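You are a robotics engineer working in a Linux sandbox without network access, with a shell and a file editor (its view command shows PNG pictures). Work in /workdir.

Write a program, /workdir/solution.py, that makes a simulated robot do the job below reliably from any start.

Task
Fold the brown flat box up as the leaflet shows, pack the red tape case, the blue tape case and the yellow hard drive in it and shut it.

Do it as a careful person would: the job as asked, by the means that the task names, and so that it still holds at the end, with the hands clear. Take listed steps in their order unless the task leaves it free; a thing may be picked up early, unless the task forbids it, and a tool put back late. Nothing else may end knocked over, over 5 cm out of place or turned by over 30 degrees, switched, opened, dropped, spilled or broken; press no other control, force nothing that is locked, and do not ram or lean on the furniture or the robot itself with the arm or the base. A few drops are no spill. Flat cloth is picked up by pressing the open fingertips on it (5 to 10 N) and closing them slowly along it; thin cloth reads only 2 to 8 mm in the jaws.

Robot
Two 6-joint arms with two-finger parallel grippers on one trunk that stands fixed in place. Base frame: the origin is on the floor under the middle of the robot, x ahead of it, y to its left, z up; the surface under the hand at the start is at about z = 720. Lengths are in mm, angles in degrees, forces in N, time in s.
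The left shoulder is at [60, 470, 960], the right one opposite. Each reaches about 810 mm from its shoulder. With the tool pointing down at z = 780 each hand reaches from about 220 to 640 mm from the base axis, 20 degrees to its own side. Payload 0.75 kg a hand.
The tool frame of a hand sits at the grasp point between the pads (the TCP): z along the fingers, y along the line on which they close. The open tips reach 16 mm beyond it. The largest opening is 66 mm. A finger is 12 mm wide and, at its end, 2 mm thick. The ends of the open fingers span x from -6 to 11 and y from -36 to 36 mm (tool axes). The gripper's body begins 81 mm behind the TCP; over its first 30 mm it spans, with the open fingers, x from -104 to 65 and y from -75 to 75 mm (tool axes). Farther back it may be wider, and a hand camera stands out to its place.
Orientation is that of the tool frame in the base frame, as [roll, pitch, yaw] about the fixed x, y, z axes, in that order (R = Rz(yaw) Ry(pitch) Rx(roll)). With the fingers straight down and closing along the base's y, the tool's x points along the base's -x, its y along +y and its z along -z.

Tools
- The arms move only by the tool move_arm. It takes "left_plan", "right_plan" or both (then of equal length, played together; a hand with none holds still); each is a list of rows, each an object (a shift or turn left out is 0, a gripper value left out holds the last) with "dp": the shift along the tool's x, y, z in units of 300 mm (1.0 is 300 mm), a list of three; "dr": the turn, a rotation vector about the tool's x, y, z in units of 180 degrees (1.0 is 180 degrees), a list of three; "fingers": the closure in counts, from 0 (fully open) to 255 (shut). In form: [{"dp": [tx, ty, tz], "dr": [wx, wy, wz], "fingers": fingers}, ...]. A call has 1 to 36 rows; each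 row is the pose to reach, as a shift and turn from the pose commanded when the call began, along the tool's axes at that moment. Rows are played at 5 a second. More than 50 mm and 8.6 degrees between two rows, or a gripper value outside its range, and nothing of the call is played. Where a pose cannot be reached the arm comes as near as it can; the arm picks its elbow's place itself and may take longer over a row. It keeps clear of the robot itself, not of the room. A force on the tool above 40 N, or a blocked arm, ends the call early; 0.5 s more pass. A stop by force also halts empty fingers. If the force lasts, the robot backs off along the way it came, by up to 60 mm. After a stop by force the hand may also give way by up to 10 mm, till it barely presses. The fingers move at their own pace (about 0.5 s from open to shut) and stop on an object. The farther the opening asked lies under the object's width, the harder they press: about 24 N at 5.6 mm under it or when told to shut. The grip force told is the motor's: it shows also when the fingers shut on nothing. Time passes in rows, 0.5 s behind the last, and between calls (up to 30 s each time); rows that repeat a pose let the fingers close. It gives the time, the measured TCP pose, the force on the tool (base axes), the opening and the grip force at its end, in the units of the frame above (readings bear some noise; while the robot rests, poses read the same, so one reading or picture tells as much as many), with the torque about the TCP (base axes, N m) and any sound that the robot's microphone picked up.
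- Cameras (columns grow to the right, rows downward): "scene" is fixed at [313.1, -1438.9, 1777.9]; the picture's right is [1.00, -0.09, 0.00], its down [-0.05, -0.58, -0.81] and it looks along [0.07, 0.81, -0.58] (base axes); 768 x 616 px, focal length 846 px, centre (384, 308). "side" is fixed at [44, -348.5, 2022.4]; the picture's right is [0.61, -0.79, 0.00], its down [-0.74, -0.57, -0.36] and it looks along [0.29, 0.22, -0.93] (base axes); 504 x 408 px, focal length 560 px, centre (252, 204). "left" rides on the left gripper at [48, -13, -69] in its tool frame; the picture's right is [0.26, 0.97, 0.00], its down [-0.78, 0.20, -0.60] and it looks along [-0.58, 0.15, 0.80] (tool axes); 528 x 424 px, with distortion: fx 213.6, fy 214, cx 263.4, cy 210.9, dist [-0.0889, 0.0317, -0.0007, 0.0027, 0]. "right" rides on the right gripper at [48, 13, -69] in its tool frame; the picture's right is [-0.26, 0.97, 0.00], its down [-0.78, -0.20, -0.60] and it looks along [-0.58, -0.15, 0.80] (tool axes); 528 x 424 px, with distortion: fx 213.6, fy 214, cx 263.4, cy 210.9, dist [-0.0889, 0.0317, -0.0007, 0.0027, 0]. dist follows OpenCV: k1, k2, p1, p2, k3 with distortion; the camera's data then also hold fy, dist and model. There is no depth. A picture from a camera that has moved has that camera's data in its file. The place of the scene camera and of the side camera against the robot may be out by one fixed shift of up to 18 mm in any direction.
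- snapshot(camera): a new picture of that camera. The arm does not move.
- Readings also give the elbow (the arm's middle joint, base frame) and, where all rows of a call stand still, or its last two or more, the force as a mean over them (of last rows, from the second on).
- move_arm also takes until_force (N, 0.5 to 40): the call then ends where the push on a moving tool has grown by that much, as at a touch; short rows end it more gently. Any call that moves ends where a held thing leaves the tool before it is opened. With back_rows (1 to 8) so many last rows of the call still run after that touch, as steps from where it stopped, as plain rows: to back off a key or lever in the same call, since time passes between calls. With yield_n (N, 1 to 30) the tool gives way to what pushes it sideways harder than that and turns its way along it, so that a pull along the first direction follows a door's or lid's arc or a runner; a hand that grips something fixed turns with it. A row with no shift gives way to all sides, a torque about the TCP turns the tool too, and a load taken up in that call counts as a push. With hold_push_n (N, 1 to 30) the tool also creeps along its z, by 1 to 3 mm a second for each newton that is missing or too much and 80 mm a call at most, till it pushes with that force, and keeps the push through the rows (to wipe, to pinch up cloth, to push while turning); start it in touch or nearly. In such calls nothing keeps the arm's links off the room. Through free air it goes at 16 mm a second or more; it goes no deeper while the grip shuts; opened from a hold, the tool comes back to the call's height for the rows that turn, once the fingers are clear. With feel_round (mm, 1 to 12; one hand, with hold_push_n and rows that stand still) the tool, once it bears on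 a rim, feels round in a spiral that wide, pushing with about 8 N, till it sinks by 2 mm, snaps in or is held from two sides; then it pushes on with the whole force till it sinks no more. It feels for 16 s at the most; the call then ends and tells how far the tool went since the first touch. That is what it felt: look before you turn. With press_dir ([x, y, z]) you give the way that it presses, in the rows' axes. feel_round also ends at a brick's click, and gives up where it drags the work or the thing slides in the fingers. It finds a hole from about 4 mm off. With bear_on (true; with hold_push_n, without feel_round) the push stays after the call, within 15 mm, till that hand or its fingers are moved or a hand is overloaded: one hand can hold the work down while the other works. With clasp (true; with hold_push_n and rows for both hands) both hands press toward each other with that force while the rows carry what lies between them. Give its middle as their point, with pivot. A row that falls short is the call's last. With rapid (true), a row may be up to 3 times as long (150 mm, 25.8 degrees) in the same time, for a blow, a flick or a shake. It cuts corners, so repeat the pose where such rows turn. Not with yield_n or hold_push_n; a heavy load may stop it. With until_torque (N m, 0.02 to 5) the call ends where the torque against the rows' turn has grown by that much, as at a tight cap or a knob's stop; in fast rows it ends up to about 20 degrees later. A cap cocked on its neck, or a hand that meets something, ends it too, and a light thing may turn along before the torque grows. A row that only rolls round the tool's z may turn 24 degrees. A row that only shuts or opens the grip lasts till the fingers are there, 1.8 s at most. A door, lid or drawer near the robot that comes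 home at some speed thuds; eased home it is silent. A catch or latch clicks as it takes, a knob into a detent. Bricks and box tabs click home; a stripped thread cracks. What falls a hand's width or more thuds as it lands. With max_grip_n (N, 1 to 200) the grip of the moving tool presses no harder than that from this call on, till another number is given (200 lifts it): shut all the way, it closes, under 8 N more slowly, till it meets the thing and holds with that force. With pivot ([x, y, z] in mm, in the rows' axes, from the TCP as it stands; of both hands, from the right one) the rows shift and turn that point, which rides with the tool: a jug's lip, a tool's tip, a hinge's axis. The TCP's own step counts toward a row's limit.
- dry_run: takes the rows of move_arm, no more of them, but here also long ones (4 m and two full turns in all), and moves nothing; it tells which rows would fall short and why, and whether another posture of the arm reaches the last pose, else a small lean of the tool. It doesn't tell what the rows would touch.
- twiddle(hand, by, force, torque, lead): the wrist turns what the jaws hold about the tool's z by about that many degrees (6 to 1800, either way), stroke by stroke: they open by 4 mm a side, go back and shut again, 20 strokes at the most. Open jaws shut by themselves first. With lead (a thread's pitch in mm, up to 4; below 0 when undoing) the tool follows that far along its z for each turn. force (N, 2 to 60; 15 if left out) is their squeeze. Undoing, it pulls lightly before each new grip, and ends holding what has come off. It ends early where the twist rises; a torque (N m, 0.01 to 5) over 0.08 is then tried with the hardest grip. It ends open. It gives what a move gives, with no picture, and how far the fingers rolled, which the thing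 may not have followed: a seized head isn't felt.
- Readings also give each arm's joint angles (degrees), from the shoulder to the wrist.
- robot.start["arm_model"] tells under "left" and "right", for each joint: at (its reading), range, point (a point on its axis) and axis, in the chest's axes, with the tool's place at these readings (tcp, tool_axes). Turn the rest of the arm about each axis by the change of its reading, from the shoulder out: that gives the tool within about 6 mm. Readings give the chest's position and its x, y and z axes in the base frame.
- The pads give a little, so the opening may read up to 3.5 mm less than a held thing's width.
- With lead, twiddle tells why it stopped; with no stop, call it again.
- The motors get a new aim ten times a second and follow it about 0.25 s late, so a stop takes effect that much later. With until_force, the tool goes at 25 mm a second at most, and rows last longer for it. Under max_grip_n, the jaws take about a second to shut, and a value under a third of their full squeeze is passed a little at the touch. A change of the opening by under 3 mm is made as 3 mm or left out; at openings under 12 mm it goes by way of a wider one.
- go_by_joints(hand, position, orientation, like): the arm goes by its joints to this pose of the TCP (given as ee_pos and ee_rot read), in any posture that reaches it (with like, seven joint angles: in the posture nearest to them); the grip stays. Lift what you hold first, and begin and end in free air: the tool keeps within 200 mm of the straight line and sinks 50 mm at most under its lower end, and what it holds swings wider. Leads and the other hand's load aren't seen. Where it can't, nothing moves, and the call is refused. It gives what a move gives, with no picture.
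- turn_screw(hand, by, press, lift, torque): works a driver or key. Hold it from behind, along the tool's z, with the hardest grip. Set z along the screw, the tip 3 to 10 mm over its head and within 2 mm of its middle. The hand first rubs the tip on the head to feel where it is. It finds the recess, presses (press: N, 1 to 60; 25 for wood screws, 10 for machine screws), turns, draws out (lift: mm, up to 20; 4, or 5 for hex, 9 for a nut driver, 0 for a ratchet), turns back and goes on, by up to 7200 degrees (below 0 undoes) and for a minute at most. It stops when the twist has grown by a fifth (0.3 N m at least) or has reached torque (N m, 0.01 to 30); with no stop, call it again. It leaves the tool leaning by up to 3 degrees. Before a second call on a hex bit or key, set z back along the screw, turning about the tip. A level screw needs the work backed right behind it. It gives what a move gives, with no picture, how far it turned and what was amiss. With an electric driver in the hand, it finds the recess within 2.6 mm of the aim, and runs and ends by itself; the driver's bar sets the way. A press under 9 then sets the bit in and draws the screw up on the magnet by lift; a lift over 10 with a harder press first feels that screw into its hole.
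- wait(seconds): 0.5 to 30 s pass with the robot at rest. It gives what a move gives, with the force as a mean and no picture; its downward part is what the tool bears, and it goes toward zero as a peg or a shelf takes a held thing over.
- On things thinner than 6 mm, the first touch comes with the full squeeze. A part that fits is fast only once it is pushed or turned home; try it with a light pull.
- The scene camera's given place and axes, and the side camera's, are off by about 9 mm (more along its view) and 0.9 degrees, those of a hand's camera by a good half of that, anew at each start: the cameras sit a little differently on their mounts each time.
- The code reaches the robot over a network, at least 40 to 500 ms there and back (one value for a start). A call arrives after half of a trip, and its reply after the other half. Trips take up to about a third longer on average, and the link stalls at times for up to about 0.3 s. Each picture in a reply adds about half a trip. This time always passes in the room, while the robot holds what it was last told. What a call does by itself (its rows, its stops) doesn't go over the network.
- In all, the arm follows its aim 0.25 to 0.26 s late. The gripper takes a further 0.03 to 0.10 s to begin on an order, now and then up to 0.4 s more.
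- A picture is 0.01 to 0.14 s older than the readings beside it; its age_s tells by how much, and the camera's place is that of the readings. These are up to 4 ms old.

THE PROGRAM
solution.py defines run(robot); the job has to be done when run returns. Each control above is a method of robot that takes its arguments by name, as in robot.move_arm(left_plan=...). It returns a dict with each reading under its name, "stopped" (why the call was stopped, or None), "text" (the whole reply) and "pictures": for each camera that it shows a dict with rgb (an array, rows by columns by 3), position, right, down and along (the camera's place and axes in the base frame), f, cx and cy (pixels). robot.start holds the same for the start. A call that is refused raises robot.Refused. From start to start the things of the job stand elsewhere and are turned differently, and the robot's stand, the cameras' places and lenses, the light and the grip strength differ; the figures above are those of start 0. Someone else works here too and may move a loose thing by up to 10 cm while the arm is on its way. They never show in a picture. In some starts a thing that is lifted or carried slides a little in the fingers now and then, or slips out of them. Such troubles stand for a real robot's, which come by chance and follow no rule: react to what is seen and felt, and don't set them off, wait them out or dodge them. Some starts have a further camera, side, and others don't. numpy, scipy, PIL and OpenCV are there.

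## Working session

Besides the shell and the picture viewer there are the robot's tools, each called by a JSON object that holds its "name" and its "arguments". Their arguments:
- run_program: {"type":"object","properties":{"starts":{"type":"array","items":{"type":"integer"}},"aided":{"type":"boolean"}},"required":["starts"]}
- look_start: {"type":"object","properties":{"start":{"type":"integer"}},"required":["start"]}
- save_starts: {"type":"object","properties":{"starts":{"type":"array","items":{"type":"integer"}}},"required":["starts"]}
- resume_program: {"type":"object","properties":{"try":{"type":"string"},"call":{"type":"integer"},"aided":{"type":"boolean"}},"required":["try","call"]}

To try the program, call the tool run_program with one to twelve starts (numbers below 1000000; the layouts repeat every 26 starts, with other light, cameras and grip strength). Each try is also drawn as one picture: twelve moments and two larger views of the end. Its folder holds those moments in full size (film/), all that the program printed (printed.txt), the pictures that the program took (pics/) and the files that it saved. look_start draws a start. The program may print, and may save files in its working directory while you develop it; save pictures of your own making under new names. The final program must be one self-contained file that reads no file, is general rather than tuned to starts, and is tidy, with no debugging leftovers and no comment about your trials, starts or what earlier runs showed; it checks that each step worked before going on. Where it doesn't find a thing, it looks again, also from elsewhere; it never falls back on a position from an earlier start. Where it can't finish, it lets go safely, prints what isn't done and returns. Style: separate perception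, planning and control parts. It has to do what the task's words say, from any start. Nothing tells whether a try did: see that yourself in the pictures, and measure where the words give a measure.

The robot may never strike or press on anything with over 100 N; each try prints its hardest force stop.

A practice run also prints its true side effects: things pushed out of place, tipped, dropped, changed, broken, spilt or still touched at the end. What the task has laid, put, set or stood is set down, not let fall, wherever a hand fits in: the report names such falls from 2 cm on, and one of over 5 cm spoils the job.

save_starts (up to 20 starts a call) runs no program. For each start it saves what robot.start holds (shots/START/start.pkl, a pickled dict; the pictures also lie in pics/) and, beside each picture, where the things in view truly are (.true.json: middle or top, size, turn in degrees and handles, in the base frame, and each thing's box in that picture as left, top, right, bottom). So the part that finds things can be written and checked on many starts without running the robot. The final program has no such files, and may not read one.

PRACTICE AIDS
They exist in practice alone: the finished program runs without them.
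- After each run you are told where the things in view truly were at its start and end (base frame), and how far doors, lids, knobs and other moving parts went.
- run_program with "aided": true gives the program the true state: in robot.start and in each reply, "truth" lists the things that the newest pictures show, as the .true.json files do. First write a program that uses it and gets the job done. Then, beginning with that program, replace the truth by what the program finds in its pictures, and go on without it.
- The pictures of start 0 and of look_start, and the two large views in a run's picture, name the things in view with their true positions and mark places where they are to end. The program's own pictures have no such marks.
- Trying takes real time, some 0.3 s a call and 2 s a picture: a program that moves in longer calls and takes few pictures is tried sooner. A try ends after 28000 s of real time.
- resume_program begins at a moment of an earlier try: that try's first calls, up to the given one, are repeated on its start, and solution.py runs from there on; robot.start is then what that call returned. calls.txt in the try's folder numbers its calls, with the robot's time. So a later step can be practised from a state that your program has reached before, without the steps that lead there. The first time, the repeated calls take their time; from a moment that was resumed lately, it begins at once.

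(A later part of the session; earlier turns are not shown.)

```bash
cut -c1-220 /workdir/runs/085_start187/printed.txt | head -120
```

```text
revived B375,-213,168 to=8 in=41 rs=88 rfe=89 rbe=76 ls=88 lfe=90 lbe=77
TRUE {'front': -0.0, 'top': 8.4, 'inner': 41.1}
7 t611 *to=44(50)   
SEEN {'front': np.float64(-2.2), 'top': np.float64(42.6), 'inner': np.float64(1.7)}
12 r4 [-2 -158 7][-1 -92 8] F[3 4 2] g66/0 
13 r1 [-1 -160 8][-1 -94 9] F[0 1 -2] g66/0 
14 r1 [-1 -161 9][-1 -96 10] F[-1 -3 -2] g66/0 
15 r4 [0 -161 2][-1 -96 3] F[-4 -6 20] g65/0 
16 r4 [-1 -144 13][-1 -96 3] F[-2 -4 18] g49/0 to=13 in=58
17 r4 [-1 -135 26][-1 -96 4] F[-3 -1 18] g45/0 to=18 in=73
18 r4 [-1 -122 32][-1 -96 4] F[-3 -3 19] g38/0 in=92
19 r3 [-2 -115 26][-2 -96 4] F[-3 -5 18] g29/0 in=106
20 r2 [-1 -111 21][-1 -96 4] F[-1 -4 22] g23/0 in=118
22 r2 [-2 -112 22][-2 -96 4] F[3 0 6] g25/0 
23 r4 [-2 -120 30][-2 -96 3] F[1 4 11] g36/0 to=12 in=102
24 r4 [-3 -149 31][-2 -96 3] F[3 9 18] g60/0 to=9 in=68
25 r1 [-3 -154 34][-2 -96 3] F[3 7 19] g65/0 
30 t650 *to=73   
TRUE {'front': 0.0, 'top': 8.6, 'inner': 67.8} SEEN {'front': np.float64(-5.4), 'top': np.float64(67.4), 'inner': np.float64(5.9)}
                                                                                                                                                                                                                            
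```

```bash
cd /workdir; cut -c1-200 runs/083_start187/printed.txt | head -60; ls runs/083_start187; wc -l runs/083_start187/calls.txt
```

```text
Done: look round.
the right side: a move ended early: stopped in row 9 (right hand): the force on the tool passed its limit at 40 N (the readings are from after the stop); the commanded pose is now the measured one
Done: fold the sides up.
Done: turn the ears in.
lock the front wall: a move ended early: stopped in row 1 (left hand): the force on the tool passed its limit at 40 N (the readings are from after the stop); the commanded pose is now the measured one
Stopped: could not lock the front wall. Not done: lock the front wall, bend the lid's flaps, square the back ears, raise the back wall, pack the box, shut the box.
calls.txt
film
film.png
pics
printed.txt
solution.py
849 runs/083_start187/calls.txt
```

```bash
cd /workdir; cat src/80_fold.py
```

```text
# ======================================================================================================
# The job
# ======================================================================================================

SQUEEZE, EDGE_PINCH = 8, 11
PINCH_DEPTHS = {"side": 4.0, "top": 4.0, "wing": 5.0, "tuck": 6.0}     # a flat flap is held by jaws so much narrower
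PINCH_PRESSES = {"side": 22.0, "top": 24.0, "wing": 20.0, "tuck": 25.0}    # and at first pressed down with this force
LEAD_RANGE = [-20, 0, 0], [0, 0, 10]       # so far a hand may aim beyond its place on the front wall
SETTING = 8.0       # seconds for which a crease is held bent, so that it springs back less
LOCKED = {"front": 89.0, "top": 81.0, "inner": 97.0,
          **dict.fromkeys(["left side", "right side", "left front ear", "right front ear"], 90.0)}
SPRUNG = dict(zip(FRONT, FRONT_RESTS[0]))


def spring_back(angle):
    """Where a crease comes to rest after it has been bent to this angle."""
    return max(0.62 * angle - 8, 0.0)


class Folder(Worker):
    """The folding steps of the leaflet."""

    def bend_to(self, name, goal, attempt, what, tries):
        """Works on a crease until it rests at a goal. An attempt that ends just short of it lowers it a little."""
        def lenient():
            nonlocal goal
            attempt()
            goal -= 1.5 * (goal - 8 < self.scene.bend(name) < goal)

        self.until(lambda: self.scene.bend(name) >= goal, lenient, what, tries, FRONT if name == "front" else (name,))

    # ---- sides, wings and the tuck flap

    def fold_flap(self, name, goal, end):
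        """Only friction lifts a flat flap. Where a pinch has gained little, the next one presses harder, or less hard
        if the force has stopped it. If the flap has come up at all, it is then taken for a raised one."""
        def attempt():
            nonlocal stalled, press
            before = self.scene.bend(name)
            rest = max(before, FLAT + 1 if stalled and before > FLAT / 2 else 0.0)
            plan = self.hands.prepare(Step(list(flap_plans(name, rest, end))))
            trouble = self.roll_flap(plan.side, plan.style, name, rest, end, press)
            self.hands.inspect(name)
            stalled = rest <= FLAT and self.scene.bend(name) < before + 8
            press = np.clip(press + (-4 if isinstance(trouble, Overload) else 2.5 * stalled), 12, 30)

        stalled, press = False, PINCH_PRESSES[name.split()[-1]]
        self.bend_to(name, goal, attempt, f"fold the {name} up", 20)

    def fold_sides(self):
        for name in ("right side", "left side"):
            self.fold_flap(name, 85, 160)

    def crease_lid_flaps(self):
        """The wings and the tuck flap are bent while the lid lies flat, where a finger can hold it down."""
        for name in ("right wing", "left wing"):
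            self.fold_flap(name, 87, 150)
        self.fold_flap("tuck", 45, 100)
        self.scene.fast.update(["right wing", "left wing", "tuck"])

    def roll_flap(self, side, jaws, name, rest, end, press):
        """Gives the mishap that ended the roll, if there was one."""
        arm, length, trouble = self.rig.arms[side], flap_length(name), None
        start = flap_start(jaws, length, rest)
        self.hands.land(side, start.moved(self.scene.box), press=9 if rest <= FLAT else 14)
        try:
            roll = flap_roll(jaws, length, rest, start.gap - 5, end, min(press, PRESS))
            if rest <= FLAT:
                self.lift_flat_flap(side, jaws, name, rest, press)
            else:
                self.turn_raised_flap(side, roll)
            self.expect(name, max(spring_back(max(roll)), rest), max(roll))
            self.rig.follow(side, [arm.key.pressing(LIGHT_PRESS)], fingers=False)
        except Mishap as mishap:
            print(f"the {name}: {mishap}")
            trouble = mishap
        arm.wanted_gap = arm.gap
        if arm.gap > 14 or rest > FLAT:
            self.release_flap(side, jaws)
        self.hands.rise(side)
        return trouble

    def release_flap(self, side, jaws):
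        """Hands that still have the flap between their fingers would take the box along, so this is seen through."""
        arm = self.rig.arms[side]
        for _ in range(3):
            try:
                keys = flap_release(jaws, inv(self.scene.box) @ arm.pose, min(arm.gap, OPEN))
                return self.rig.follow(side, self.hands.on_box(keys), max_grip_n=200)
            except Mishap as mishap:
                print(f"letting a flap go: {mishap}")
                arm.wanted_gap = arm.gap

    def expect(self, name, bend, furthest):
        """Notes where a flap should have come to rest. The ears of a side that was laid on the floor stand out."""
        self.angles[name] += bend - self.scene.bend(name)
        if furthest > 140:
            self.angles.update({ear: -35.0 for ear in EARS if PANELS[ear].parent == name})

    def lift_flat_flap(self, side, jaws, name, rest, press):
        """The jaws feel for the edge gently, and then keep their opening, so that they cannot snap shut."""
        arm, length = self.rig.arms[side], flap_length(name)
        self.rig.grip(side, 0, force=EDGE_PINCH, rows=1)
        if arm.gap < length - 5:
            raise Mishap("the finger missed the edge")
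        keys = self.hands.on_box(flap_roll(jaws, length, rest, arm.gap, 180, press).values())
        out = (self.scene.box @ jaws.crease)[:3, 0]
        shift = pose(out * ((apply(arm.pose, TIP) - apply(keys[0].pose, TIP)) @ out))
        self.scene.box, keys = shift @ self.scene.box, [key.moved(shift) for key in keys]
        self.rig.follow(side, keys[:2], turn=3, fingers=False)
        if arm.gap < length - 6:
            raise Mishap("the edge slipped")
        arm.wanted_gap = arm.gap - PINCH_DEPTHS[name.split()[-1]]
        self.rig.follow(side, keys[2:], turn=9, fingers=False, max_grip_n=200)

    def turn_raised_flap(self, side, roll):
        tight = lambda low, high, by: self.hands.on_box([key._replace(gap=key.gap - by) for angle, key in roll.items()
                                                         if low <= angle < high])
        self.rig.follow(side, tight(0, 113, 5), turn=5, max_grip_n=SQUEEZE)
        if max(roll) >= 113:
            self.rig.follow(side, tight(113, 180, 2.5), max_grip_n=200)
            self.rig.call("wait", seconds=SETTING)

    # ---- the ears

    def ear_step(self, name):
        return Step(list(ear_plans(name, self.ear_start(name))), HOLDS + FRONT_HOLDS)

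    def ear_start(self, name):
        """An angle that is safely outside an ear. A side wall that leans out takes the ear's top along."""
        lean = max(90 - self.angles[PANELS[name].parent], 0)
        return self.angles[name] - np.interp(self.angles[name], [0, 40], [20 + lean, 14])

    def pinch_step(self, name):
        return Step(list(ear_pinch_plans(name, max(self.angles[name], 62))), HOLDS + FRONT_HOLDS)

    def fold_ears(self):
        ears = sorted(EARS, key=lambda name: "front" in name)
        for index, name in enumerate(ears):
            steps = lambda: [*map(self.ear_step, ears[index:]), *map(self.pinch_step, ears[max(index, 2):])]
            self.bend_to(name, 62, lambda: self.turn_ear(name, steps()), f"turn the {name} in", 6)
            if "front" in name:
                gaps = iter((14, 11, 8))
                with contextlib.suppress(Stuck):
                    self.bend_to(name, 82, lambda: self.pinch_ear(name, next(gaps)), f"square the {name}", 3)
        self.hands.let_go()

    def turn_ear(self, name, steps):
        plan = self.hands.prepare(*steps)
        way = lambda *span: self.hands.on_box(ear_way(name, plan.style, np.linspace(*span)))
        keys = way(self.ear_start(name), EAR_END, 14)
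        self.rig.grip(plan.side, keys[0].gap, rows=1)
        self.rig.follow(plan.side, [keys[0].above(HOVER + 10), keys[0].above(15)], step=20)
        self.rig.follow(plan.side, keys, dwell=10)
        back = way(EAR_END, 62, 5)
        self.rig.follow(plan.side, back + [back[-1].above(HOVER + 10)], step=20)
        self.angles[name] = 78.0
        self.hands.inspect(name)

    def pinch_ear(self, name, gap):
        plan = self.hands.prepare(self.pinch_step(name))
        keys = self.hands.on_box(ear_pinch(plan.style, self.angles[name], gap))
        self.hands.land(plan.side, keys[0], within=2)
        self.rig.follow(plan.side, keys[1:], step=9, dwell=8)
        self.rig.follow(plan.side, [keys[2], keys[1], keys[1].toward(keys[0], 0.5), keys[0].above(HOVER)], step=16)
        self.angles[name] = 88.0
        self.hands.inspect(name)

    # ---- the front

    def front_rolled(self):
        return self.angles["front"] > 80 and self.scene.bend("top") > 160

    def close_front(self):
        """The front holds only once its tabs have clicked home."""
        def attempt():
            if self.angles["front"] < 16:
                self.fold_flap("top", 56, 122)
                self.bend_to("front", 16, self.lift_front, "lift the front wall", 5)
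            rest = min(self.angles["front"], SPRUNG["front"])
            jaws = self.hands.prepare(Step(list(front_plans(rest)), REAR_HOLDS)).style
            self.roll_front(jaws, rest)
            self.seat_front(jaws)
            self.hands.inspect(*FRONT)

        self.rig.heard = ""
        self.until(lambda: self.front_rolled() and "click" in self.rig.heard, attempt, "lock the front wall", 7, FRONT)
        self.angles.update(LOCKED)
        self.scene.fast.update(LOCKED)

    def lift_front(self):
        top = self.scene.bend("top")
        lifting, rolling = (Step(list(plans), REAR_HOLDS) for plans in (front_lift_plans(top), front_plans(28)))
        jaws = self.hands.prepare(lifting, rolling).style
        keys = self.hands.on_box(front_lift(jaws, top))
        self.rig.grip("left", keys[0].gap, rows=1)
        self.rig.follow("left", [backed_off(keys[0], 60), keys[0]], step=15)
        self.rig.grip("left", 0)
        self.rig.follow("left", keys[1:] + keys[-1:] * 5 + [keys[4], backed_off(keys[3], 0)], step=8, fingers=False)
        self.rig.grip("left", 34, rows=2)
        self.rig.follow("left", [backed_off(keys[3], 50)], step=20, fingers=False)
        self.angles.update(front=28.0, top=min(self.angles["top"], 62))
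        self.hands.inspect("front", "top")

    def roll_front(self, jaws, rest):
        """The wall has to stand upright while the inner wall is bent. So the hand aims farther in and higher by as much
        as the fingertip that backs it lags."""
        rig, arm, crease = self.rig, self.rig.arms["left"], self.scene.box @ jaws.crease
        raising, rolling = self.hands.on_box(front_raise(jaws, rest)), self.hands.on_box(front_roll(jaws))
        lag = lambda: apply(inv(crease) @ arm.pose, TIP + [0, jaws.flip * arm.gap / 2, 0]) - [CARD / 2, 0, BACKING]
        follow = lambda keys: rig.follow("left", [key.moved(pose(crease[:3, :3] @ lead)) for key in keys], step=8)
        rig.grip("left", OPEN, rows=1)
        rig.follow("left", raising[:2], step=20)
        rig.settle("left", 2.0)
        self.angles.update(SPRUNG)
        lead = np.zeros(3)
        for keys in (raising[2:], rolling[:2], rolling[2:]):
            follow(keys)
            for _ in range(3):
                if lag()[0] > 3:
                    lead = np.clip(lead - lag(), *LEAD_RANGE)
                    follow(keys[-1:])
            lead[0] -= min(lag()[0] + 1, 0)
            if lag()[0] > 9:
                raise Mishap("the front wall does not stand up")

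    def seat_front(self, jaws):
        """The tabs drop into their slots under the press, or as the jaws ease. These open before the hand stops
        pressing, or it would lever the box up."""
        rig, arm = self.rig, self.rig.arms["left"]
        follow = lambda keys, **options: rig.follow("left", self.hands.on_box(keys), **options)
        for height in (9, 7, 11, 8):
            squeeze = Squeeze.of(jaws, height)
            follow(squeeze.down, step=4, dwell=1)
            if arm.gap > 32:
                raise Mishap("the inner wall stands across the jaws")
            rig.settle("left", 2.5)
            follow(squeeze.shut, step=3, dwell=3)
            for _ in range(5):
                if 11 < arm.gap < 25:
                    follow(squeeze.rock, step=4, dwell=2)
            if arm.gap < 14:
                self.angles.update(LOCKED)
                follow(squeeze.seat, step=4, dwell=2)
                rig.grip("left", 0, force=12)
            else:
                follow([squeeze.seat[0].pressing(4)])
            rig.grip("left", max(arm.gap + 8, 22))
            if "click" in rig.heard:
                break
        self.hands.rise("left", 30 if "click" in rig.heard else OPEN)

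    # ---- the back wall and the lid

    def square_back_ears(self):
        def attempt():
            plan = self.hands.prepare(Step(list(ear_squaring_plans(name, self.angles[name])), HOLDS))
            way = lambda *span: self.hands.on_box(ear_squaring(name, plan.style, np.linspace(*span)))
            end = next(ends)
            keys = way(self.angles[name] - 16, end, 10)
            self.hands.land(plan.side, keys[0], within=2)
            self.rig.follow(plan.side, keys[1:])
            self.rig.settle(plan.side, 2)
            back = way(end, 76, 6)
            self.rig.follow(plan.side, back + [back[-1].above(HOVER)], step=20)
            self.angles[name] = 92.0
            self.hands.inspect(name)

        for name in ("right back ear", "left back ear"):
            ends = iter(SQUARE_END + np.array([0, 5, 8, 8, 8]))
            self.bend_to(name, 85, attempt, f"square the {name}", 5)

    def raise_lid(self):
        def attempt():
            rest = self.angles["back"]
            plan = self.hands.prepare(lid_lift_step(self.scene))
            side, end = plan.side, plan.style[3]
            way = lambda *span: self.hands.on_box(lid_lift(plan.style, np.linspace(*span)))
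            first = way(rest, rest, 1)[0]._replace(push=NO_PUSH)
            self.rig.grip(side, first.gap, rows=1)
            self.rig.follow(side, [backed_off(first, HOVER), first], step=20)
            self.rig.grip(side, 0, force=16)
            self.rig.follow(side, way(rest, end, 12)[1:], step=20, fingers=False, dwell=10)
            back = [key._replace(push=NO_PUSH) for key in way(end, spring_back(end), 5)]
            self.rig.follow(side, back, step=20, fingers=False)
            self.rig.grip(side, first.gap, rows=2)
            self.rig.follow(side, [backed_off(back[-1], 45)], step=20)
            self.angles["back"] = spring_back(end)
            self.hands.inspect("back", "lid")

        self.bend_to("back", 25, attempt, "raise the back wall", 5)
        self.hands.let_go()

    def lid_turn(self):
        return self.angles["back"] + self.angles["lid"]

    def shut(self):
        def attempt():
            if self.lid_turn() > AJAR + 4:
                return self.press_lid()
            if self.angles["back"] < 23:
                self.raise_lid()
            self.lower_lid()

        self.until(lambda: self.lid_turn() > 176, attempt, "shut the lid", 7, ("back", "lid", "tuck"))

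    def lower_lid(self):
        hands, rig, rest, right = self.hands, self.rig, self.lid_turn(), self.rig.arms["right"]
        jaws = hands.prepare(Step(list(lid_sweep_plans(rest)), list(stop_plans(self.angles["tuck"])))).style
        way = lambda *span: hands.on_box(lid_sweep(jaws, np.linspace(*span)))
        keys, plan, stop = way(rest - 22, 142, 16), hands.hold, rig.arms["left"].key.above(0)
        rig.grip("right", 0, rows=1)
        rig.follow("right", [backed_off(keys[0], 110), keys[0].above(0), *keys[1:]], step=15)
        hands.hold = None
        rig.follow("left", [stop, stop.above(4), backed_off(stop.above(4), 70)], step=20)
        aim = AJAR - 6
        for _ in range(4):
            rig.follow("right", way(aim, aim, 1), step=4)
            turn = turn_under(jaws, inv(self.scene.box) @ right.pose, right.gap)
            if AJAR - 7 < turn < AJAR + 2:
                break
            aim += AJAR - 3 - turn
        self.angles.update(back=90.0, lid=turn - 90)
        self.tuck_in(plan.style, jaws)

    def tuck_in(self, jaws, sweeping):
        """The left hand bends the tuck flap in against the right one, and takes the lid down with it."""
        rig, rest, turn, box = self.rig, self.angles["tuck"], self.lid_turn(), self.scene.box
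        left, right, across, extra = rig.arms["left"], rig.arms["right"], box[:3, 1], 0.0
        backstop = right.key

        def push(*keys, **options):
            keys = [key.moved(pose(across * extra) @ box) for key in keys]
            stops = [backstop._replace(push=-across * (key.push @ across) - 3 * UP) for key in keys]
            rig.follow_both({"left": keys, "right": stops}, step=5, **options)

        clear = on_tuck(jaws, turn, rest - 30, 16).moved(box)
        rig.grip("left", clear.gap, rows=1)
        rig.follow("left", [backed_off(clear, 30), clear], step=20)
        rig.settle("left", 2.5)
        push(on_tuck(jaws, turn, rest, 16), on_tuck(jaws, turn, (rest + TUCK_IN) / 2, 16, (-9, -3)),
             on_tuck(jaws, AJAR, TUCK_IN, 0, (-11, -3)), dwell=2)
        for _ in range(3):
            short = (right.miss - left.miss) @ across - extra
            if short < 2.5:
                break
            extra += short
            push(on_tuck(jaws, AJAR, TUCK_IN, 0, (-11, -3)))
        for _ in range(3):
            push(on_tuck(jaws, TUCKED, TUCK_IN, 0, (-11, -6)))
            if left.miss[2] < 7:
                break
            extra += 4
            push(on_tuck(jaws, AJAR, TUCK_IN, 0, (-11, -3)))
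        key, home = left.key.above(0), on_shut_lid(jaws).moved(box)
        behind = self.hands.on_box(lid_sweep(sweeping, [TUCKED - 3]))[0]
        rig.follow_both({"left": [key.above(2), backed_off(key.above(2), 34)], "right": [backstop.above(0), behind]})
        rig.grip("left", 0)
        rig.follow("left", [home.above(42), home.above(24)], step=20)
        rig.follow("left", [home.above(12).pressing(6), home.pressing(12)], step=5)
        rig.call("wait", seconds=30)
        rig.follow("right", [right.key.above(0), backed_off(right.key, 45)])
        self.release_lid("left")

    def release_lid(self, side):
        self.hands.rise(side)
        self.angles.update(back=88.0, lid=91.0, tuck=88.0)
        self.hands.inspect("back", "lid", "tuck")

    def press_lid(self):
        plan = self.hands.prepare(Step(list(lid_press_plans())))
        key = self.hands.on_box(plan.keys)[-1]
        self.rig.grip(plan.side, 0, rows=1)
        self.rig.follow(plan.side, [key.above(HOVER + 25), key.above(35)], step=20)
        self.rig.follow(plan.side, [key.above(20).pressing(6), key.pressing(14)], step=5)
        self.rig.call("wait", seconds=20)
        self.release_lid(plan.side)
```

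```bash
cd /workdir; grep -n "def flap_start" -B30 src/50_motions.py | head -80; sed -n '/^def flap_start/,/^def ear_way/p' src/50_motions.py | head -120
```

```text
52-        R = axes([sin(tilt), 0, -cos(tilt)], across * self.flip) @ ry(self.lean * self.flip)
53-        return Key(tips_at(middle, R), gap, np.array([push[0], 0.0, push[1]]), -self.flip * gap / 2).moved(self.crease)
54-
55-    def outer_at(self, point, tilt, gap, push=(0, 0)):
56-        return self.inner_at(np.subtract(point, gap * heading(tilt)), tilt, gap, push)._replace(at=self.flip * gap / 2)
57-
58-    def between(self, inner, outer, press=0.0):
59-        span = np.subtract(outer, inner)
60-        return self.inner_at(inner, atan2(span[1], span[0]), np.linalg.norm(span), (0, -press))
61-
62-
63-def jaw_styles(crease, alongs, leans=(0, 15, -15)):
64-    """The ways to set jaws across a crease, each with its cost; the first place along it is the best."""
65-    for along, flip, lean in itertools.product(alongs, (1, -1), leans):
66-        yield Jaws(crease_frame(crease, along), flip, lean), abs(along - alongs[0]) / 15 + abs(lean) / 3
67-
68-
69-def on_flap(radius, angle):
70-    """A point of a flap's outer face."""
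71-    return np.array([0, CARD / 2]) + radius * heading(angle) + CARD / 2 * heading(angle - 90)
72-
73-
74-# ---- one flap, one hand: the inner fingertip holds the box down and the outer one turns the flap
75-
76-PRESS, LIGHT_PRESS = 19.0, 11.0
77-FLAT = 10.0         # up to this angle a flap's edge has to be pinched at the very tip
78-MOST_TILT = 49.0
79-FLAP_PLACES = {"side": (0, 30, -30), "wing": (205,), "tuck": (0, 40, -40), "top": (0, 20, -20)}
80-
81-
82:def flap_start(jaws, length, rest):
def flap_start(jaws, length, rest):
    """Jaws round a flap: one tip inside the crease, the other at the table beyond the flap's edge."""
    outer = on_flap(length, rest)[0] + 5
    if rest <= FLAT:
        return jaws.between((-7, CARD), (outer, 0))
    return jaws.between((max(outer - 64, -length), CARD), (outer, 2))


def flap_roll(jaws, length, rest, gap, end, press=PRESS):
    """The hand rolls about the inner tip and closes, so that the flap's edge keeps its place on the outer finger.

    'gap' is the opening at which that finger meets the edge. Gives the keys of the roll by the flap's angle.
    """
    inner = np.array([on_flap(length, rest)[0] - gap, CARD])
    first, end = length * sin(rest) - 2 * (rest > FLAT), rest + 46 if rest <= FLAT else end
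    keys, tilt = {}, 0.0
    for angle in np.linspace(rest, end, int((end - rest) / 5) + 2):
        span = on_flap(length, angle) - inner
        depth = np.interp(angle, [rest, rest + 50], [first, min(first, -0.75 * inner[0], 0.35 * length)])
        sticking = atan2(span[1], span[0]) - np.degrees(np.arcsin(min(depth / np.linalg.norm(span), 1)))
        if sticking > MOST_TILT and angle < 98:
            break
        tilt = min(max(sticking, tilt), MOST_TILT) if keys else sticking
        gap, normal = span @ heading(tilt) - 0.078 * (span @ heading(tilt + 90)), heading(angle - 90)
        if angle - tilt > 80:
            gap = max(gap, (on_flap(0, angle) - inner) @ normal / (heading(tilt) @ normal))
        keys[angle] = jaws.inner_at(inner, tilt, gap, (-4 if rest <= FLAT else 0, -press))
    return keys


def flap_release(jaws, tool, gap):
    """From a tool pose and opening, the jaws open and right themselves while the inner tip holds the box.

    A fingertip that is lifted off at a steep slant takes the card along. The fingers are quicker than the arm,
    so each opening comes one key late.
    """
    inner, outer = apply(inv(jaws.crease) @ tool, TIP + np.outer([-1, 1], [0, jaws.flip * max(gap, 1) / 2, 0]))
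    tilt, steps = atan2(*(outer - inner)[[2, 0]]), np.linspace(0, 1, int(OPEN - gap) // 7 + 3)
    keys = [jaws.inner_at((inner[0], CARD), np.interp(t, [0.4, 1], [tilt, min(tilt, 28)]), gap + (OPEN - gap) * t,
                          (0, -LIGHT_PRESS)) for t in steps]
    return [key._replace(gap=earlier.gap) for earlier, key in zip(keys[:1] + keys, keys + keys[-1:])]


def flap_plans(name, rest, end):
    length = flap_length(name)
    for jaws, cost in jaw_styles(name, FLAP_PLACES[name.split()[-1]]):
        start = flap_start(jaws, length, rest)
        roll = list(flap_roll(jaws, length, rest, start.gap - 5, end).values())
        free = flap_release(jaws, roll[-1].pose, roll[-1].gap)[-1]
        keys = [start.above(HOVER), start, *roll[::-5][::-1], free.above(HOVER)]
        yield from (Plan(side, keys, cost, jaws) for side in SIDES)


# ---- shut fingers as a stick: to hold the box down, to drag it, to shut the lid

def stick_styles(tilts, spins=(0, 90, 180, 270), bearings=range(0, 360, 45)):
    """Orientations of a shut hand that leans by a tilt toward a bearing, each with its cost."""
    for tilt in tilts:
        for bearing, spin in itertools.product(bearings if tilt else (0, 45), spins):
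            yield rz(bearing) @ ry(tilt) @ DOWN @ rz(spin), tilt / 10


def stick_on(point, R):
    """A shut hand whose tip just touches this point of a level face."""
    return Key(tips_at(np.asarray(point, float) + UP * 6 * abs(R[2, 0]), R), 0.0)


HOLD = 13.0


def hold_plans(places, sides=SIDES, height=CARD):
    """A stick on the box's floor or on what lies there, or on the flat front. The first place is the best."""
    for place in places:
        rank = np.linalg.norm(np.subtract(place, places[0])) / 25
        for R, cost in stick_styles((0, 22, 38)):
            key, walls = stick_on([*place, height], R), WALLS[:2 if place[1] < -70 else None]
            yield from (Plan(side, [key.above(HOVER + 15), key], cost + rank, None, walls) for side in sides)


HOLDS = list(hold_plans([(0, 0), (0, -40), (0, 45), (45, 0), (-45, 0), (50, -35), (-50, -35)]))
FRONT_HOLDS = [plan._replace(cost=plan.cost + 5)
               for plan in hold_plans([(0, -98), (0, -145), (50, -145), (-50, -145)], ["left"])]
PACKED_HOLDS = list(hold_plans([(0, 0), (0, -25), (55, 0), (-55, 0)], height=CARD + 16))
REAR_HOLDS = list(hold_plans([(0, 30), (0, 48), (40, 40), (-40, 40)], ["right"]))
FLOOR_HANDLES = [plan for plan in hold_plans([(0, 0), (60, 0)]) if plan.cost < 3.5]


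# ---- an ear: jaws astride it turn with it. They push it low down, or the side wall would tip and jam it

EAR_END = 128.0


def ear_way(name, style, angles):
```

```bash
cd /workdir; sed -n '/^def front_lift(/,/^def ear_squaring/p' src/50_motions.py | head -170
```

```text
def front_lift(jaws, top):
    """Jaws that hold the raised inner wall draw the front wall up from the table."""
    keys = []
    for angle in np.linspace(0, 60, 7):
        slope = max(top, 42) + angle * 0.8
        middle = np.array([0, CARD / 2]) + 42.9 * heading(angle) + 25 * heading(slope)
        push = min(angle, 8) * heading(angle + 90)
        keys.append(jaws.inner_at(middle - 15 * heading(slope - 90), slope - 90, 30.0, push))
    return keys


def front_lift_plans(top):
    for jaws, cost in jaw_styles("front", (0, 20, -20), FRONT_LEANS):
        keys = front_lift(jaws, top)
        yield Plan("left", [backed_off(keys[0], 60), keys[0], keys[3], keys[-1], backed_off(keys[3], 50)], cost, jaws)


BACKING = 24.0      # the height at which a fingertip backs the standing front wall


def front_raise(jaws, rest):
    """Jaws that lean outward take the bent front between them, and the lower tip raises the wall."""
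    tilt = np.interp(rest, [20, 50], [-32, -40])
    under = on_flap(41, rest) + 9 * heading(tilt)
    under[1] = max(under[1], 3.0)
    keys = [jaws.outer_at(under + back * heading(90 + tilt), tilt, OPEN) for back in (75, 20, 0)]
    for t in np.linspace(0, 1, 7):
        angle, radius = rest + (90 - rest) * t, np.interp(t, [0.3, 1], [33, BACKING])
        push = min(0.3 + 3 * t, 1) * 240 / radius * heading(angle + 90) - 4 * t * heading(angle)
        keys.append(jaws.outer_at(on_flap(radius, angle), tilt + (-52 - tilt) * t, OPEN, push))
    return keys


ROLL_PUSHES = {60: (-10, -3), 80: (-8, -7), 100: (-6, -8), 120: (-4, -7)}


def front_roll(jaws):
    """The inner tip rolls the inner wall over, while the outer one backs the front wall."""
    keys = []
    for bend, (out, up) in ROLL_PUSHES.items():
        key = jaws.between(on_inner_wall(bend, np.interp(bend, [80, 120], [27, 32])), (CARD / 2, BACKING))
        keys.append(key._replace(push=jaws.crease[:3, :3] @ [out, 0, up], at=0.0))
    return keys


class Squeeze(NamedTuple):
    """The jaws take the rolled front near its foot, and draw the tabs over the floor into their slots.

    The inner tip has to stay on the wall's face: below the edge, the wall would wedge itself against the finger.
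    """
    down: list
    shut: list
    rock: list
    seat: list

    @classmethod
    def of(cls, jaws, height=9.0):
        def key(middle, gap, push, tilt=0):
            inner = np.add(middle, [0, height]) - gap / 2 * heading(tilt)
            return jaws.inner_at(inner, tilt, gap, push)._replace(at=0.0)

        return cls([key((-17, 12), 37, (-3, -7)), key((-13, 7), 29, (0, -8)), key((-10.5, 0), 24, (0, -8))],
                   [key((-8, 0), 18, (6, 0), -2), key((-5, 0), 0, (14, 0), -6)],
                   [key((-4, 0), 0, (14, 0), 2), key((-4, 0), 0, (14, 0), -10)],
                   [key((-4, -2), 0, (4, -11), 3)])


def front_plans(rest):
    for jaws, cost in jaw_styles("front", (0,), FRONT_LEANS):
        squeeze = Squeeze.of(jaws)
        keys = front_raise(jaws, rest)[::3] + front_roll(jaws)[::2] + squeeze.down[2:] + squeeze.seat
        yield Plan("left", keys + [keys[-1].above(HOVER)], cost, jaws)


# ---- the back wall and the lid

def lid_lift(style, angles):
    """Fingertips that pinch a wing carry the lid round the back wall's crease; the wing turns between them."""
    (across, flip, least), frame, keys = style[:3], crease_frame("back"), []
    for angle in angles:
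        pinch, slope = np.array([0, CARD / 2]) + 125 * heading(angle) + 17 * heading(angle + 90), max(least, angle + 50)
        push = (3 * heading(angle) + 2.5 * heading(angle + 90)) * min(angle / 10, 1)
        R = axes([-cos(slope), 0, -sin(slope)], [0, flip, 0])
        tool = tips_at([pinch[0], -96 * across, pinch[1]], R)
        keys.append(Key(tool, 28.0, np.array([push[0], 0, push[1]])).moved(frame))
    return keys


def lid_lift_plans(rest):
    for style in itertools.product((1, -1), (1, -1), (90, 72, 108), (90, 80, 70)):
        keys = lid_lift(style, np.linspace(rest, style[3], 4))
        keys = [backed_off(keys[0], HOVER), *keys, backed_off(keys[2], 45)]
        yield from (Plan(side, keys, abs(style[2] - 90) / 15 + (90 - style[3]) / 3, style) for side in SIDES)


def on_lid(turn, radius):
    """A point of the lid's outer face; 'turn' is the bend of the back wall's crease and the lid's together."""
    return (np.array([0, CARD / 2]) + 43.1 * heading(min(turn, 90)) + radius * heading(turn)
            + CARD / 2 * heading(turn - 90))


AJAR = 160.0        # here the wings are in, and the tuck flap can still pass over the front wall
LID_MOMENT = 320.0  # N mm


def lid_sweep(jaws, turns):
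    """One fingertip takes the lid over, and slides toward its crease; the other comes to stand behind the back wall."""
    keys, tilt = [], -36
    for turn in turns:
        radius = np.interp(turn, [95, 130], [105, 45])
        gap = np.interp(turn, [105, 135], [0, (CARD / 2 + 1 - on_lid(AJAR, 45)[0]) / cos(tilt)])
        keys.append(jaws.inner_at(on_lid(turn, radius), tilt, gap, LID_MOMENT / radius * heading(turn + 90)))
    return keys


def lid_sweep_plans(rest):
    for jaws, cost in jaw_styles("back", (0,)):
        keys = lid_sweep(jaws, np.linspace(rest - 22, AJAR, 6))
        yield Plan("right", [backed_off(keys[0], 110), *keys, backed_off(keys[-1], 50)], cost, jaws)


def turn_under(jaws, tool, gap):
    """How far the lid is turned while it bears on the inner fingertip of these jaws."""
    out, _, up = apply(inv(jaws.crease) @ tool, TIP - [0, jaws.flip * gap / 2, 0])
    return atan2(up - WALL - CARD / 2, out) % 360


TUCK_TILT, TUCK_RADIUS, TUCK_IN, TUCKED = -40.0, 22.0, 103.0, 169.0


def lid_corner(turn):
    """The tuck flap's crease, seen from the front wall's."""
    return np.array([-153.0, WALL]) + 143 * heading(180 - turn)


def on_tuck(jaws, turn, bend, spare=0.0, push=(0, 0)):
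    """Jaws round the lid's corner: the outer tip is on the tuck flap, the inner one on the lid or 'spare' from it."""
    along, normal = 180 - turn - bend, heading(270 - turn)
    point = TUCK_RADIUS * heading(along) + CARD / 2 * heading(along + 90)
    gap = (TUCK_RADIUS + CARD / 2) / -(heading(TUCK_TILT) @ normal) + spare
    return jaws.outer_at(lid_corner(turn) + point, TUCK_TILT, gap, push)._replace(at=0.0)


def on_shut_lid(jaws):
    return jaws.inner_at((-26, WALL + CARD / 2), -30, 0)


def stop_plans(tuck):
    """A shut hand that bears on the front wall's top, so that the box can neither tip nor slide. It can also tuck
    the flap in and press the lid home."""
    for jaws, cost in jaw_styles("front", (0,), FRONT_LEANS[:5]):
        key = jaws.inner_at((-2, WALL + CARD / 2), TUCK_TILT, 0)
        tucking = [on_tuck(jaws, AJAR, tuck - 30, 16), on_tuck(jaws, TUCKED, TUCK_IN), on_shut_lid(jaws)]
        yield Plan("left", [key.above(HOVER), backed_off(key, 70), *tucking, key], cost, jaws)


def lid_press_plans():
    for R, cost in stick_styles((0, 20, 35)):
        key = stick_on([0, -48, WALL + CARD / 2], R)
        yield from (Plan(side, [key.above(HOVER + 25), key], cost) for side in SIDES)


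# ---- packing: the tape cases go in with room for the fingers, and are pushed apart for the drive

SLOTS = (50.0, -50.0)       # where the tape cases are set down, along the box's x
PACKED_Y = 3.0
SPREAD = 48.0
WING_ROOM = 89.0            # beyond this an item is in the way of a wing of the lid
DRAG, BOARD_DRAG = 7.0, 20.0        # the forces on an item and on the work board when they are drawn along
```

View /workdir/runs/083_start187/film.png

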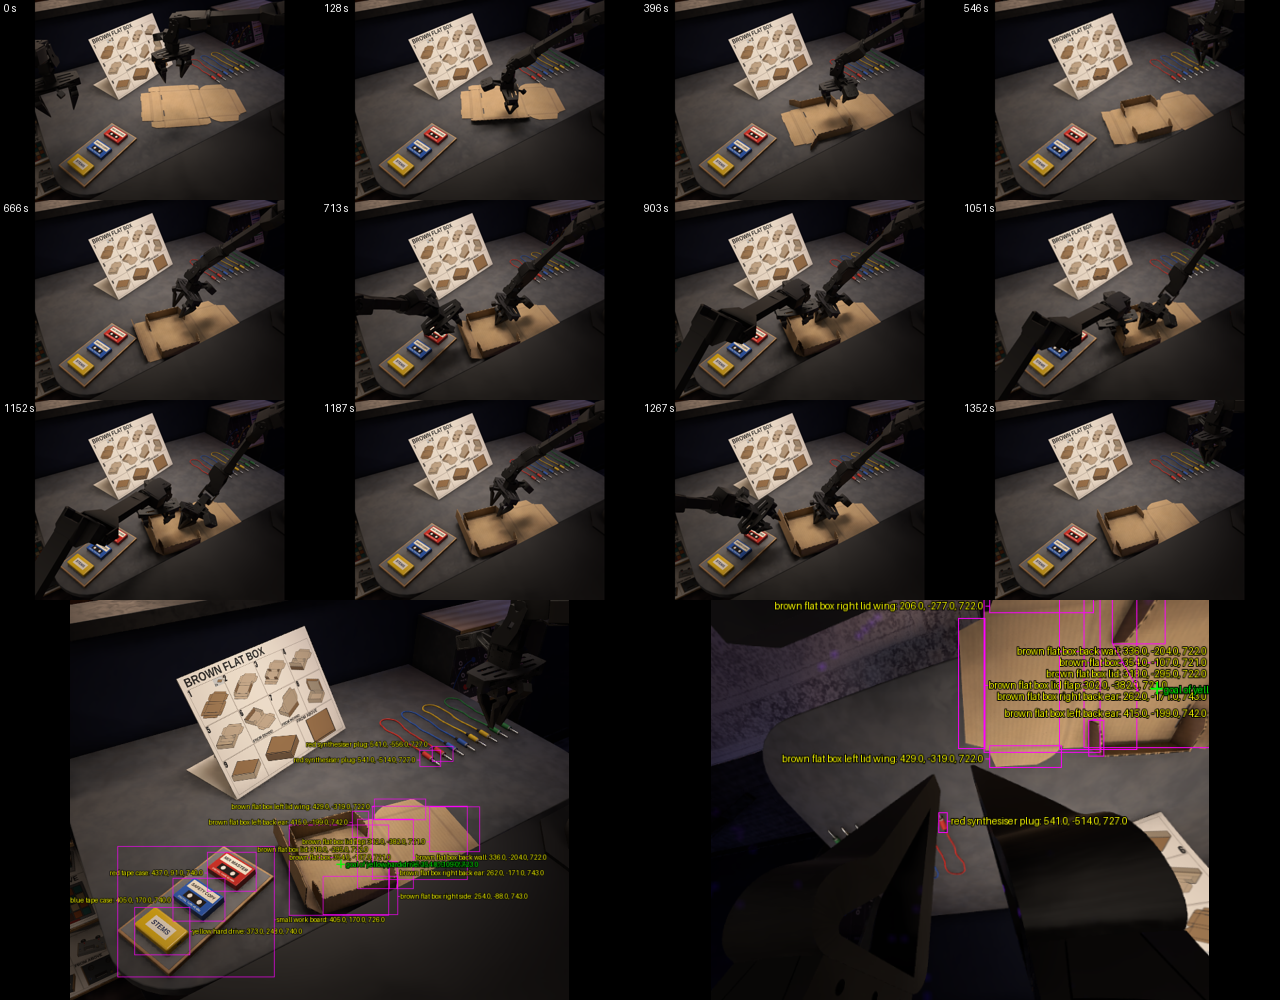

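```bash
cd /workdir; sed -n 1,60p src/50_motions.py; grep -n "def follow" -A42 src/60_control.py | head -110; grep -n "^CARD\|^WALL\|^OPEN\|^HOVER" src/*.py
```

```text
# ======================================================================================================
# Planning: the motions of the hands, in the frame of the thing they work on
# ======================================================================================================

NO_PUSH = np.zeros(3)
HOVER = 55.0


class Key(NamedTuple):
    """A moment of a motion: the tool's pose, its opening, and the force that the tip at tool y = 'at' exerts."""
    pose: np.ndarray
    gap: float
    push: np.ndarray = NO_PUSH
    at: float = 0.0

    def moved(self, T):
        return self._replace(pose=T @ self.pose, push=T[:3, :3] @ self.push)

    def above(self, height):
        return self._replace(pose=raised(self.pose, height), push=NO_PUSH)

    def pressing(self, force):
        return self._replace(push=-UP * force)

    def toward(self, other, t):
        return Key(blend(self.pose, other.pose, t), *(a + (b - a) * t for a, b in zip(self[1:], other[1:])))


def backed_off(key, distance):
    return Key(key.pose @ pose([0, 0, -distance]), key.gap)


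class Plan(NamedTuple):
    """One way to do a step: the hand, the keys it passes (the first is where it hovers), what made them, and
    the panels that it must not touch."""
    side: str
    keys: list
    cost: float = 0.0
    style: object = None
    avoid: tuple = ()


class Jaws(NamedTuple):
    """Open jaws across a crease. Points are (out, up) from the crease; a positive tilt leans the hand inward."""
    crease: np.ndarray
    flip: int
    lean: float

    def inner_at(self, point, tilt, gap, push=(0, 0)):
        across = np.array([cos(tilt), 0, sin(tilt)])
        middle = np.array([point[0], 0, point[1] + 6 * abs(sin(self.lean))]) + across * gap / 2
        R = axes([sin(tilt), 0, -cos(tilt)], across * self.flip) @ ry(self.lean * self.flip)
        return Key(tips_at(middle, R), gap, np.array([push[0], 0.0, push[1]]), -self.flip * gap / 2).moved(self.crease)

    def outer_at(self, point, tilt, gap, push=(0, 0)):
        return self.inner_at(np.subtract(point, gap * heading(tilt)), tilt, gap, push)._replace(at=self.flip * gap / 2)

    def between(self, inner, outer, press=0.0):
        span = np.subtract(outer, inner)
        return self.inner_at(inner, atan2(span[1], span[0]), np.linalg.norm(span), (0, -press))
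180:    def follow(self, side, keys, **options):
181-        self.follow_both({side: keys}, **options)
182-
183:    def follow_both(self, ways, step=12.0, turn=7.0, dwell=0, fingers=True, **options):
184-        """Moves the hands together through keys in the base frame, by about 'step' mm and 'turn' degrees a row."""
185-        rows, arms = [], {side: copy.copy(self.arms[side]) for side in ways}
186-        for keys in zip(*ways.values()):
187-            legs = [(arm, arm.key, key) for arm, key in zip(arms.values(), keys)]
188-            sizes = [(*apart(last.pose, key.pose), np.linalg.norm(key.push - last.push)) for _, last, key in legs]
189-            count = int(np.ceil(max(np.divide(sizes, (step, turn, 7)).max(), 1) - 0.05))
190-            for t in np.arange(1, count + 1) / count:
191-                rows.append({arm.side: arm.row_for(last.toward(key, t), fingers) for arm, last, key in legs})
192-        for side, arm in arms.items():
193-            vars(self.arms[side]).update(vars(arm))
194-        self.play(rows + rows[-1:] * dwell, **options)
195-
196-    def grip(self, side, gap, force=200, rows=3):
197-        arm = self.arms[side]
198-        arm.wanted_gap = gap
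199-        self.play([{side: Row(arm.command, gap)}] * rows, max_grip_n=force)
200-
201-    def settle(self, side, within=1.5):
202-        """Takes out the error that friction leaves. A larger one means that something is in the way."""
203-        arm = self.arms[side]
204-        for _ in range(3):
205-            if within < np.linalg.norm(arm.miss) < 16:
206-                self.play([{side: Row(tool_pose(side, arm.corrected_command()), arm.wanted_gap)}])
207-
208-    def play(self, rows, carrying=False, **options):
209-        """Plays rows, each a Row for every hand that moves."""
210-        arms, stops = [self.arms[side] for side in rows[0]], 0
211-        while rows:
212-            plan, done = playable(rows, {arm.side: arm.command for arm in arms})
213-            plans = {arm.side + "_plan": [row[arm.side].seen_from(arm.command) for row in plan] for arm in arms}
214-            try:
215-                reply = self.call("move_arm", **plans, **options)
216-                stop = reply["stopped"] or "out of reach" * ("out of reach" in reply["text"])
217-                if stop and (carrying or stops > 3 or not harmless(reply)):
218-                    raise (Overload if "force on the tool" in stop else Mishap)(f"a move ended early: {stop}")
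219-            except Mishap:
220-                self.abandon(list(plan[0]))
221-                raise
222-            stopped_in = re.search(r"row (\d+)", stop)
223-            played = min(int(stopped_in[1]), len(plan)) if stopped_in else len(plan)
224-            for arm in arms:
225-                arm.command = plan[played - 1][arm.side].command
src/20_arms.py:13:OPEN = 66.0
src/30_box.py:5:CARD = 3.0
src/30_box.py:46:WALLS = ("left side", "right side", "front", "inner")
src/30_box.py:47:WALL = 44.5                 # height of the standing walls
src/50_motions.py:6:HOVER = 55.0
```

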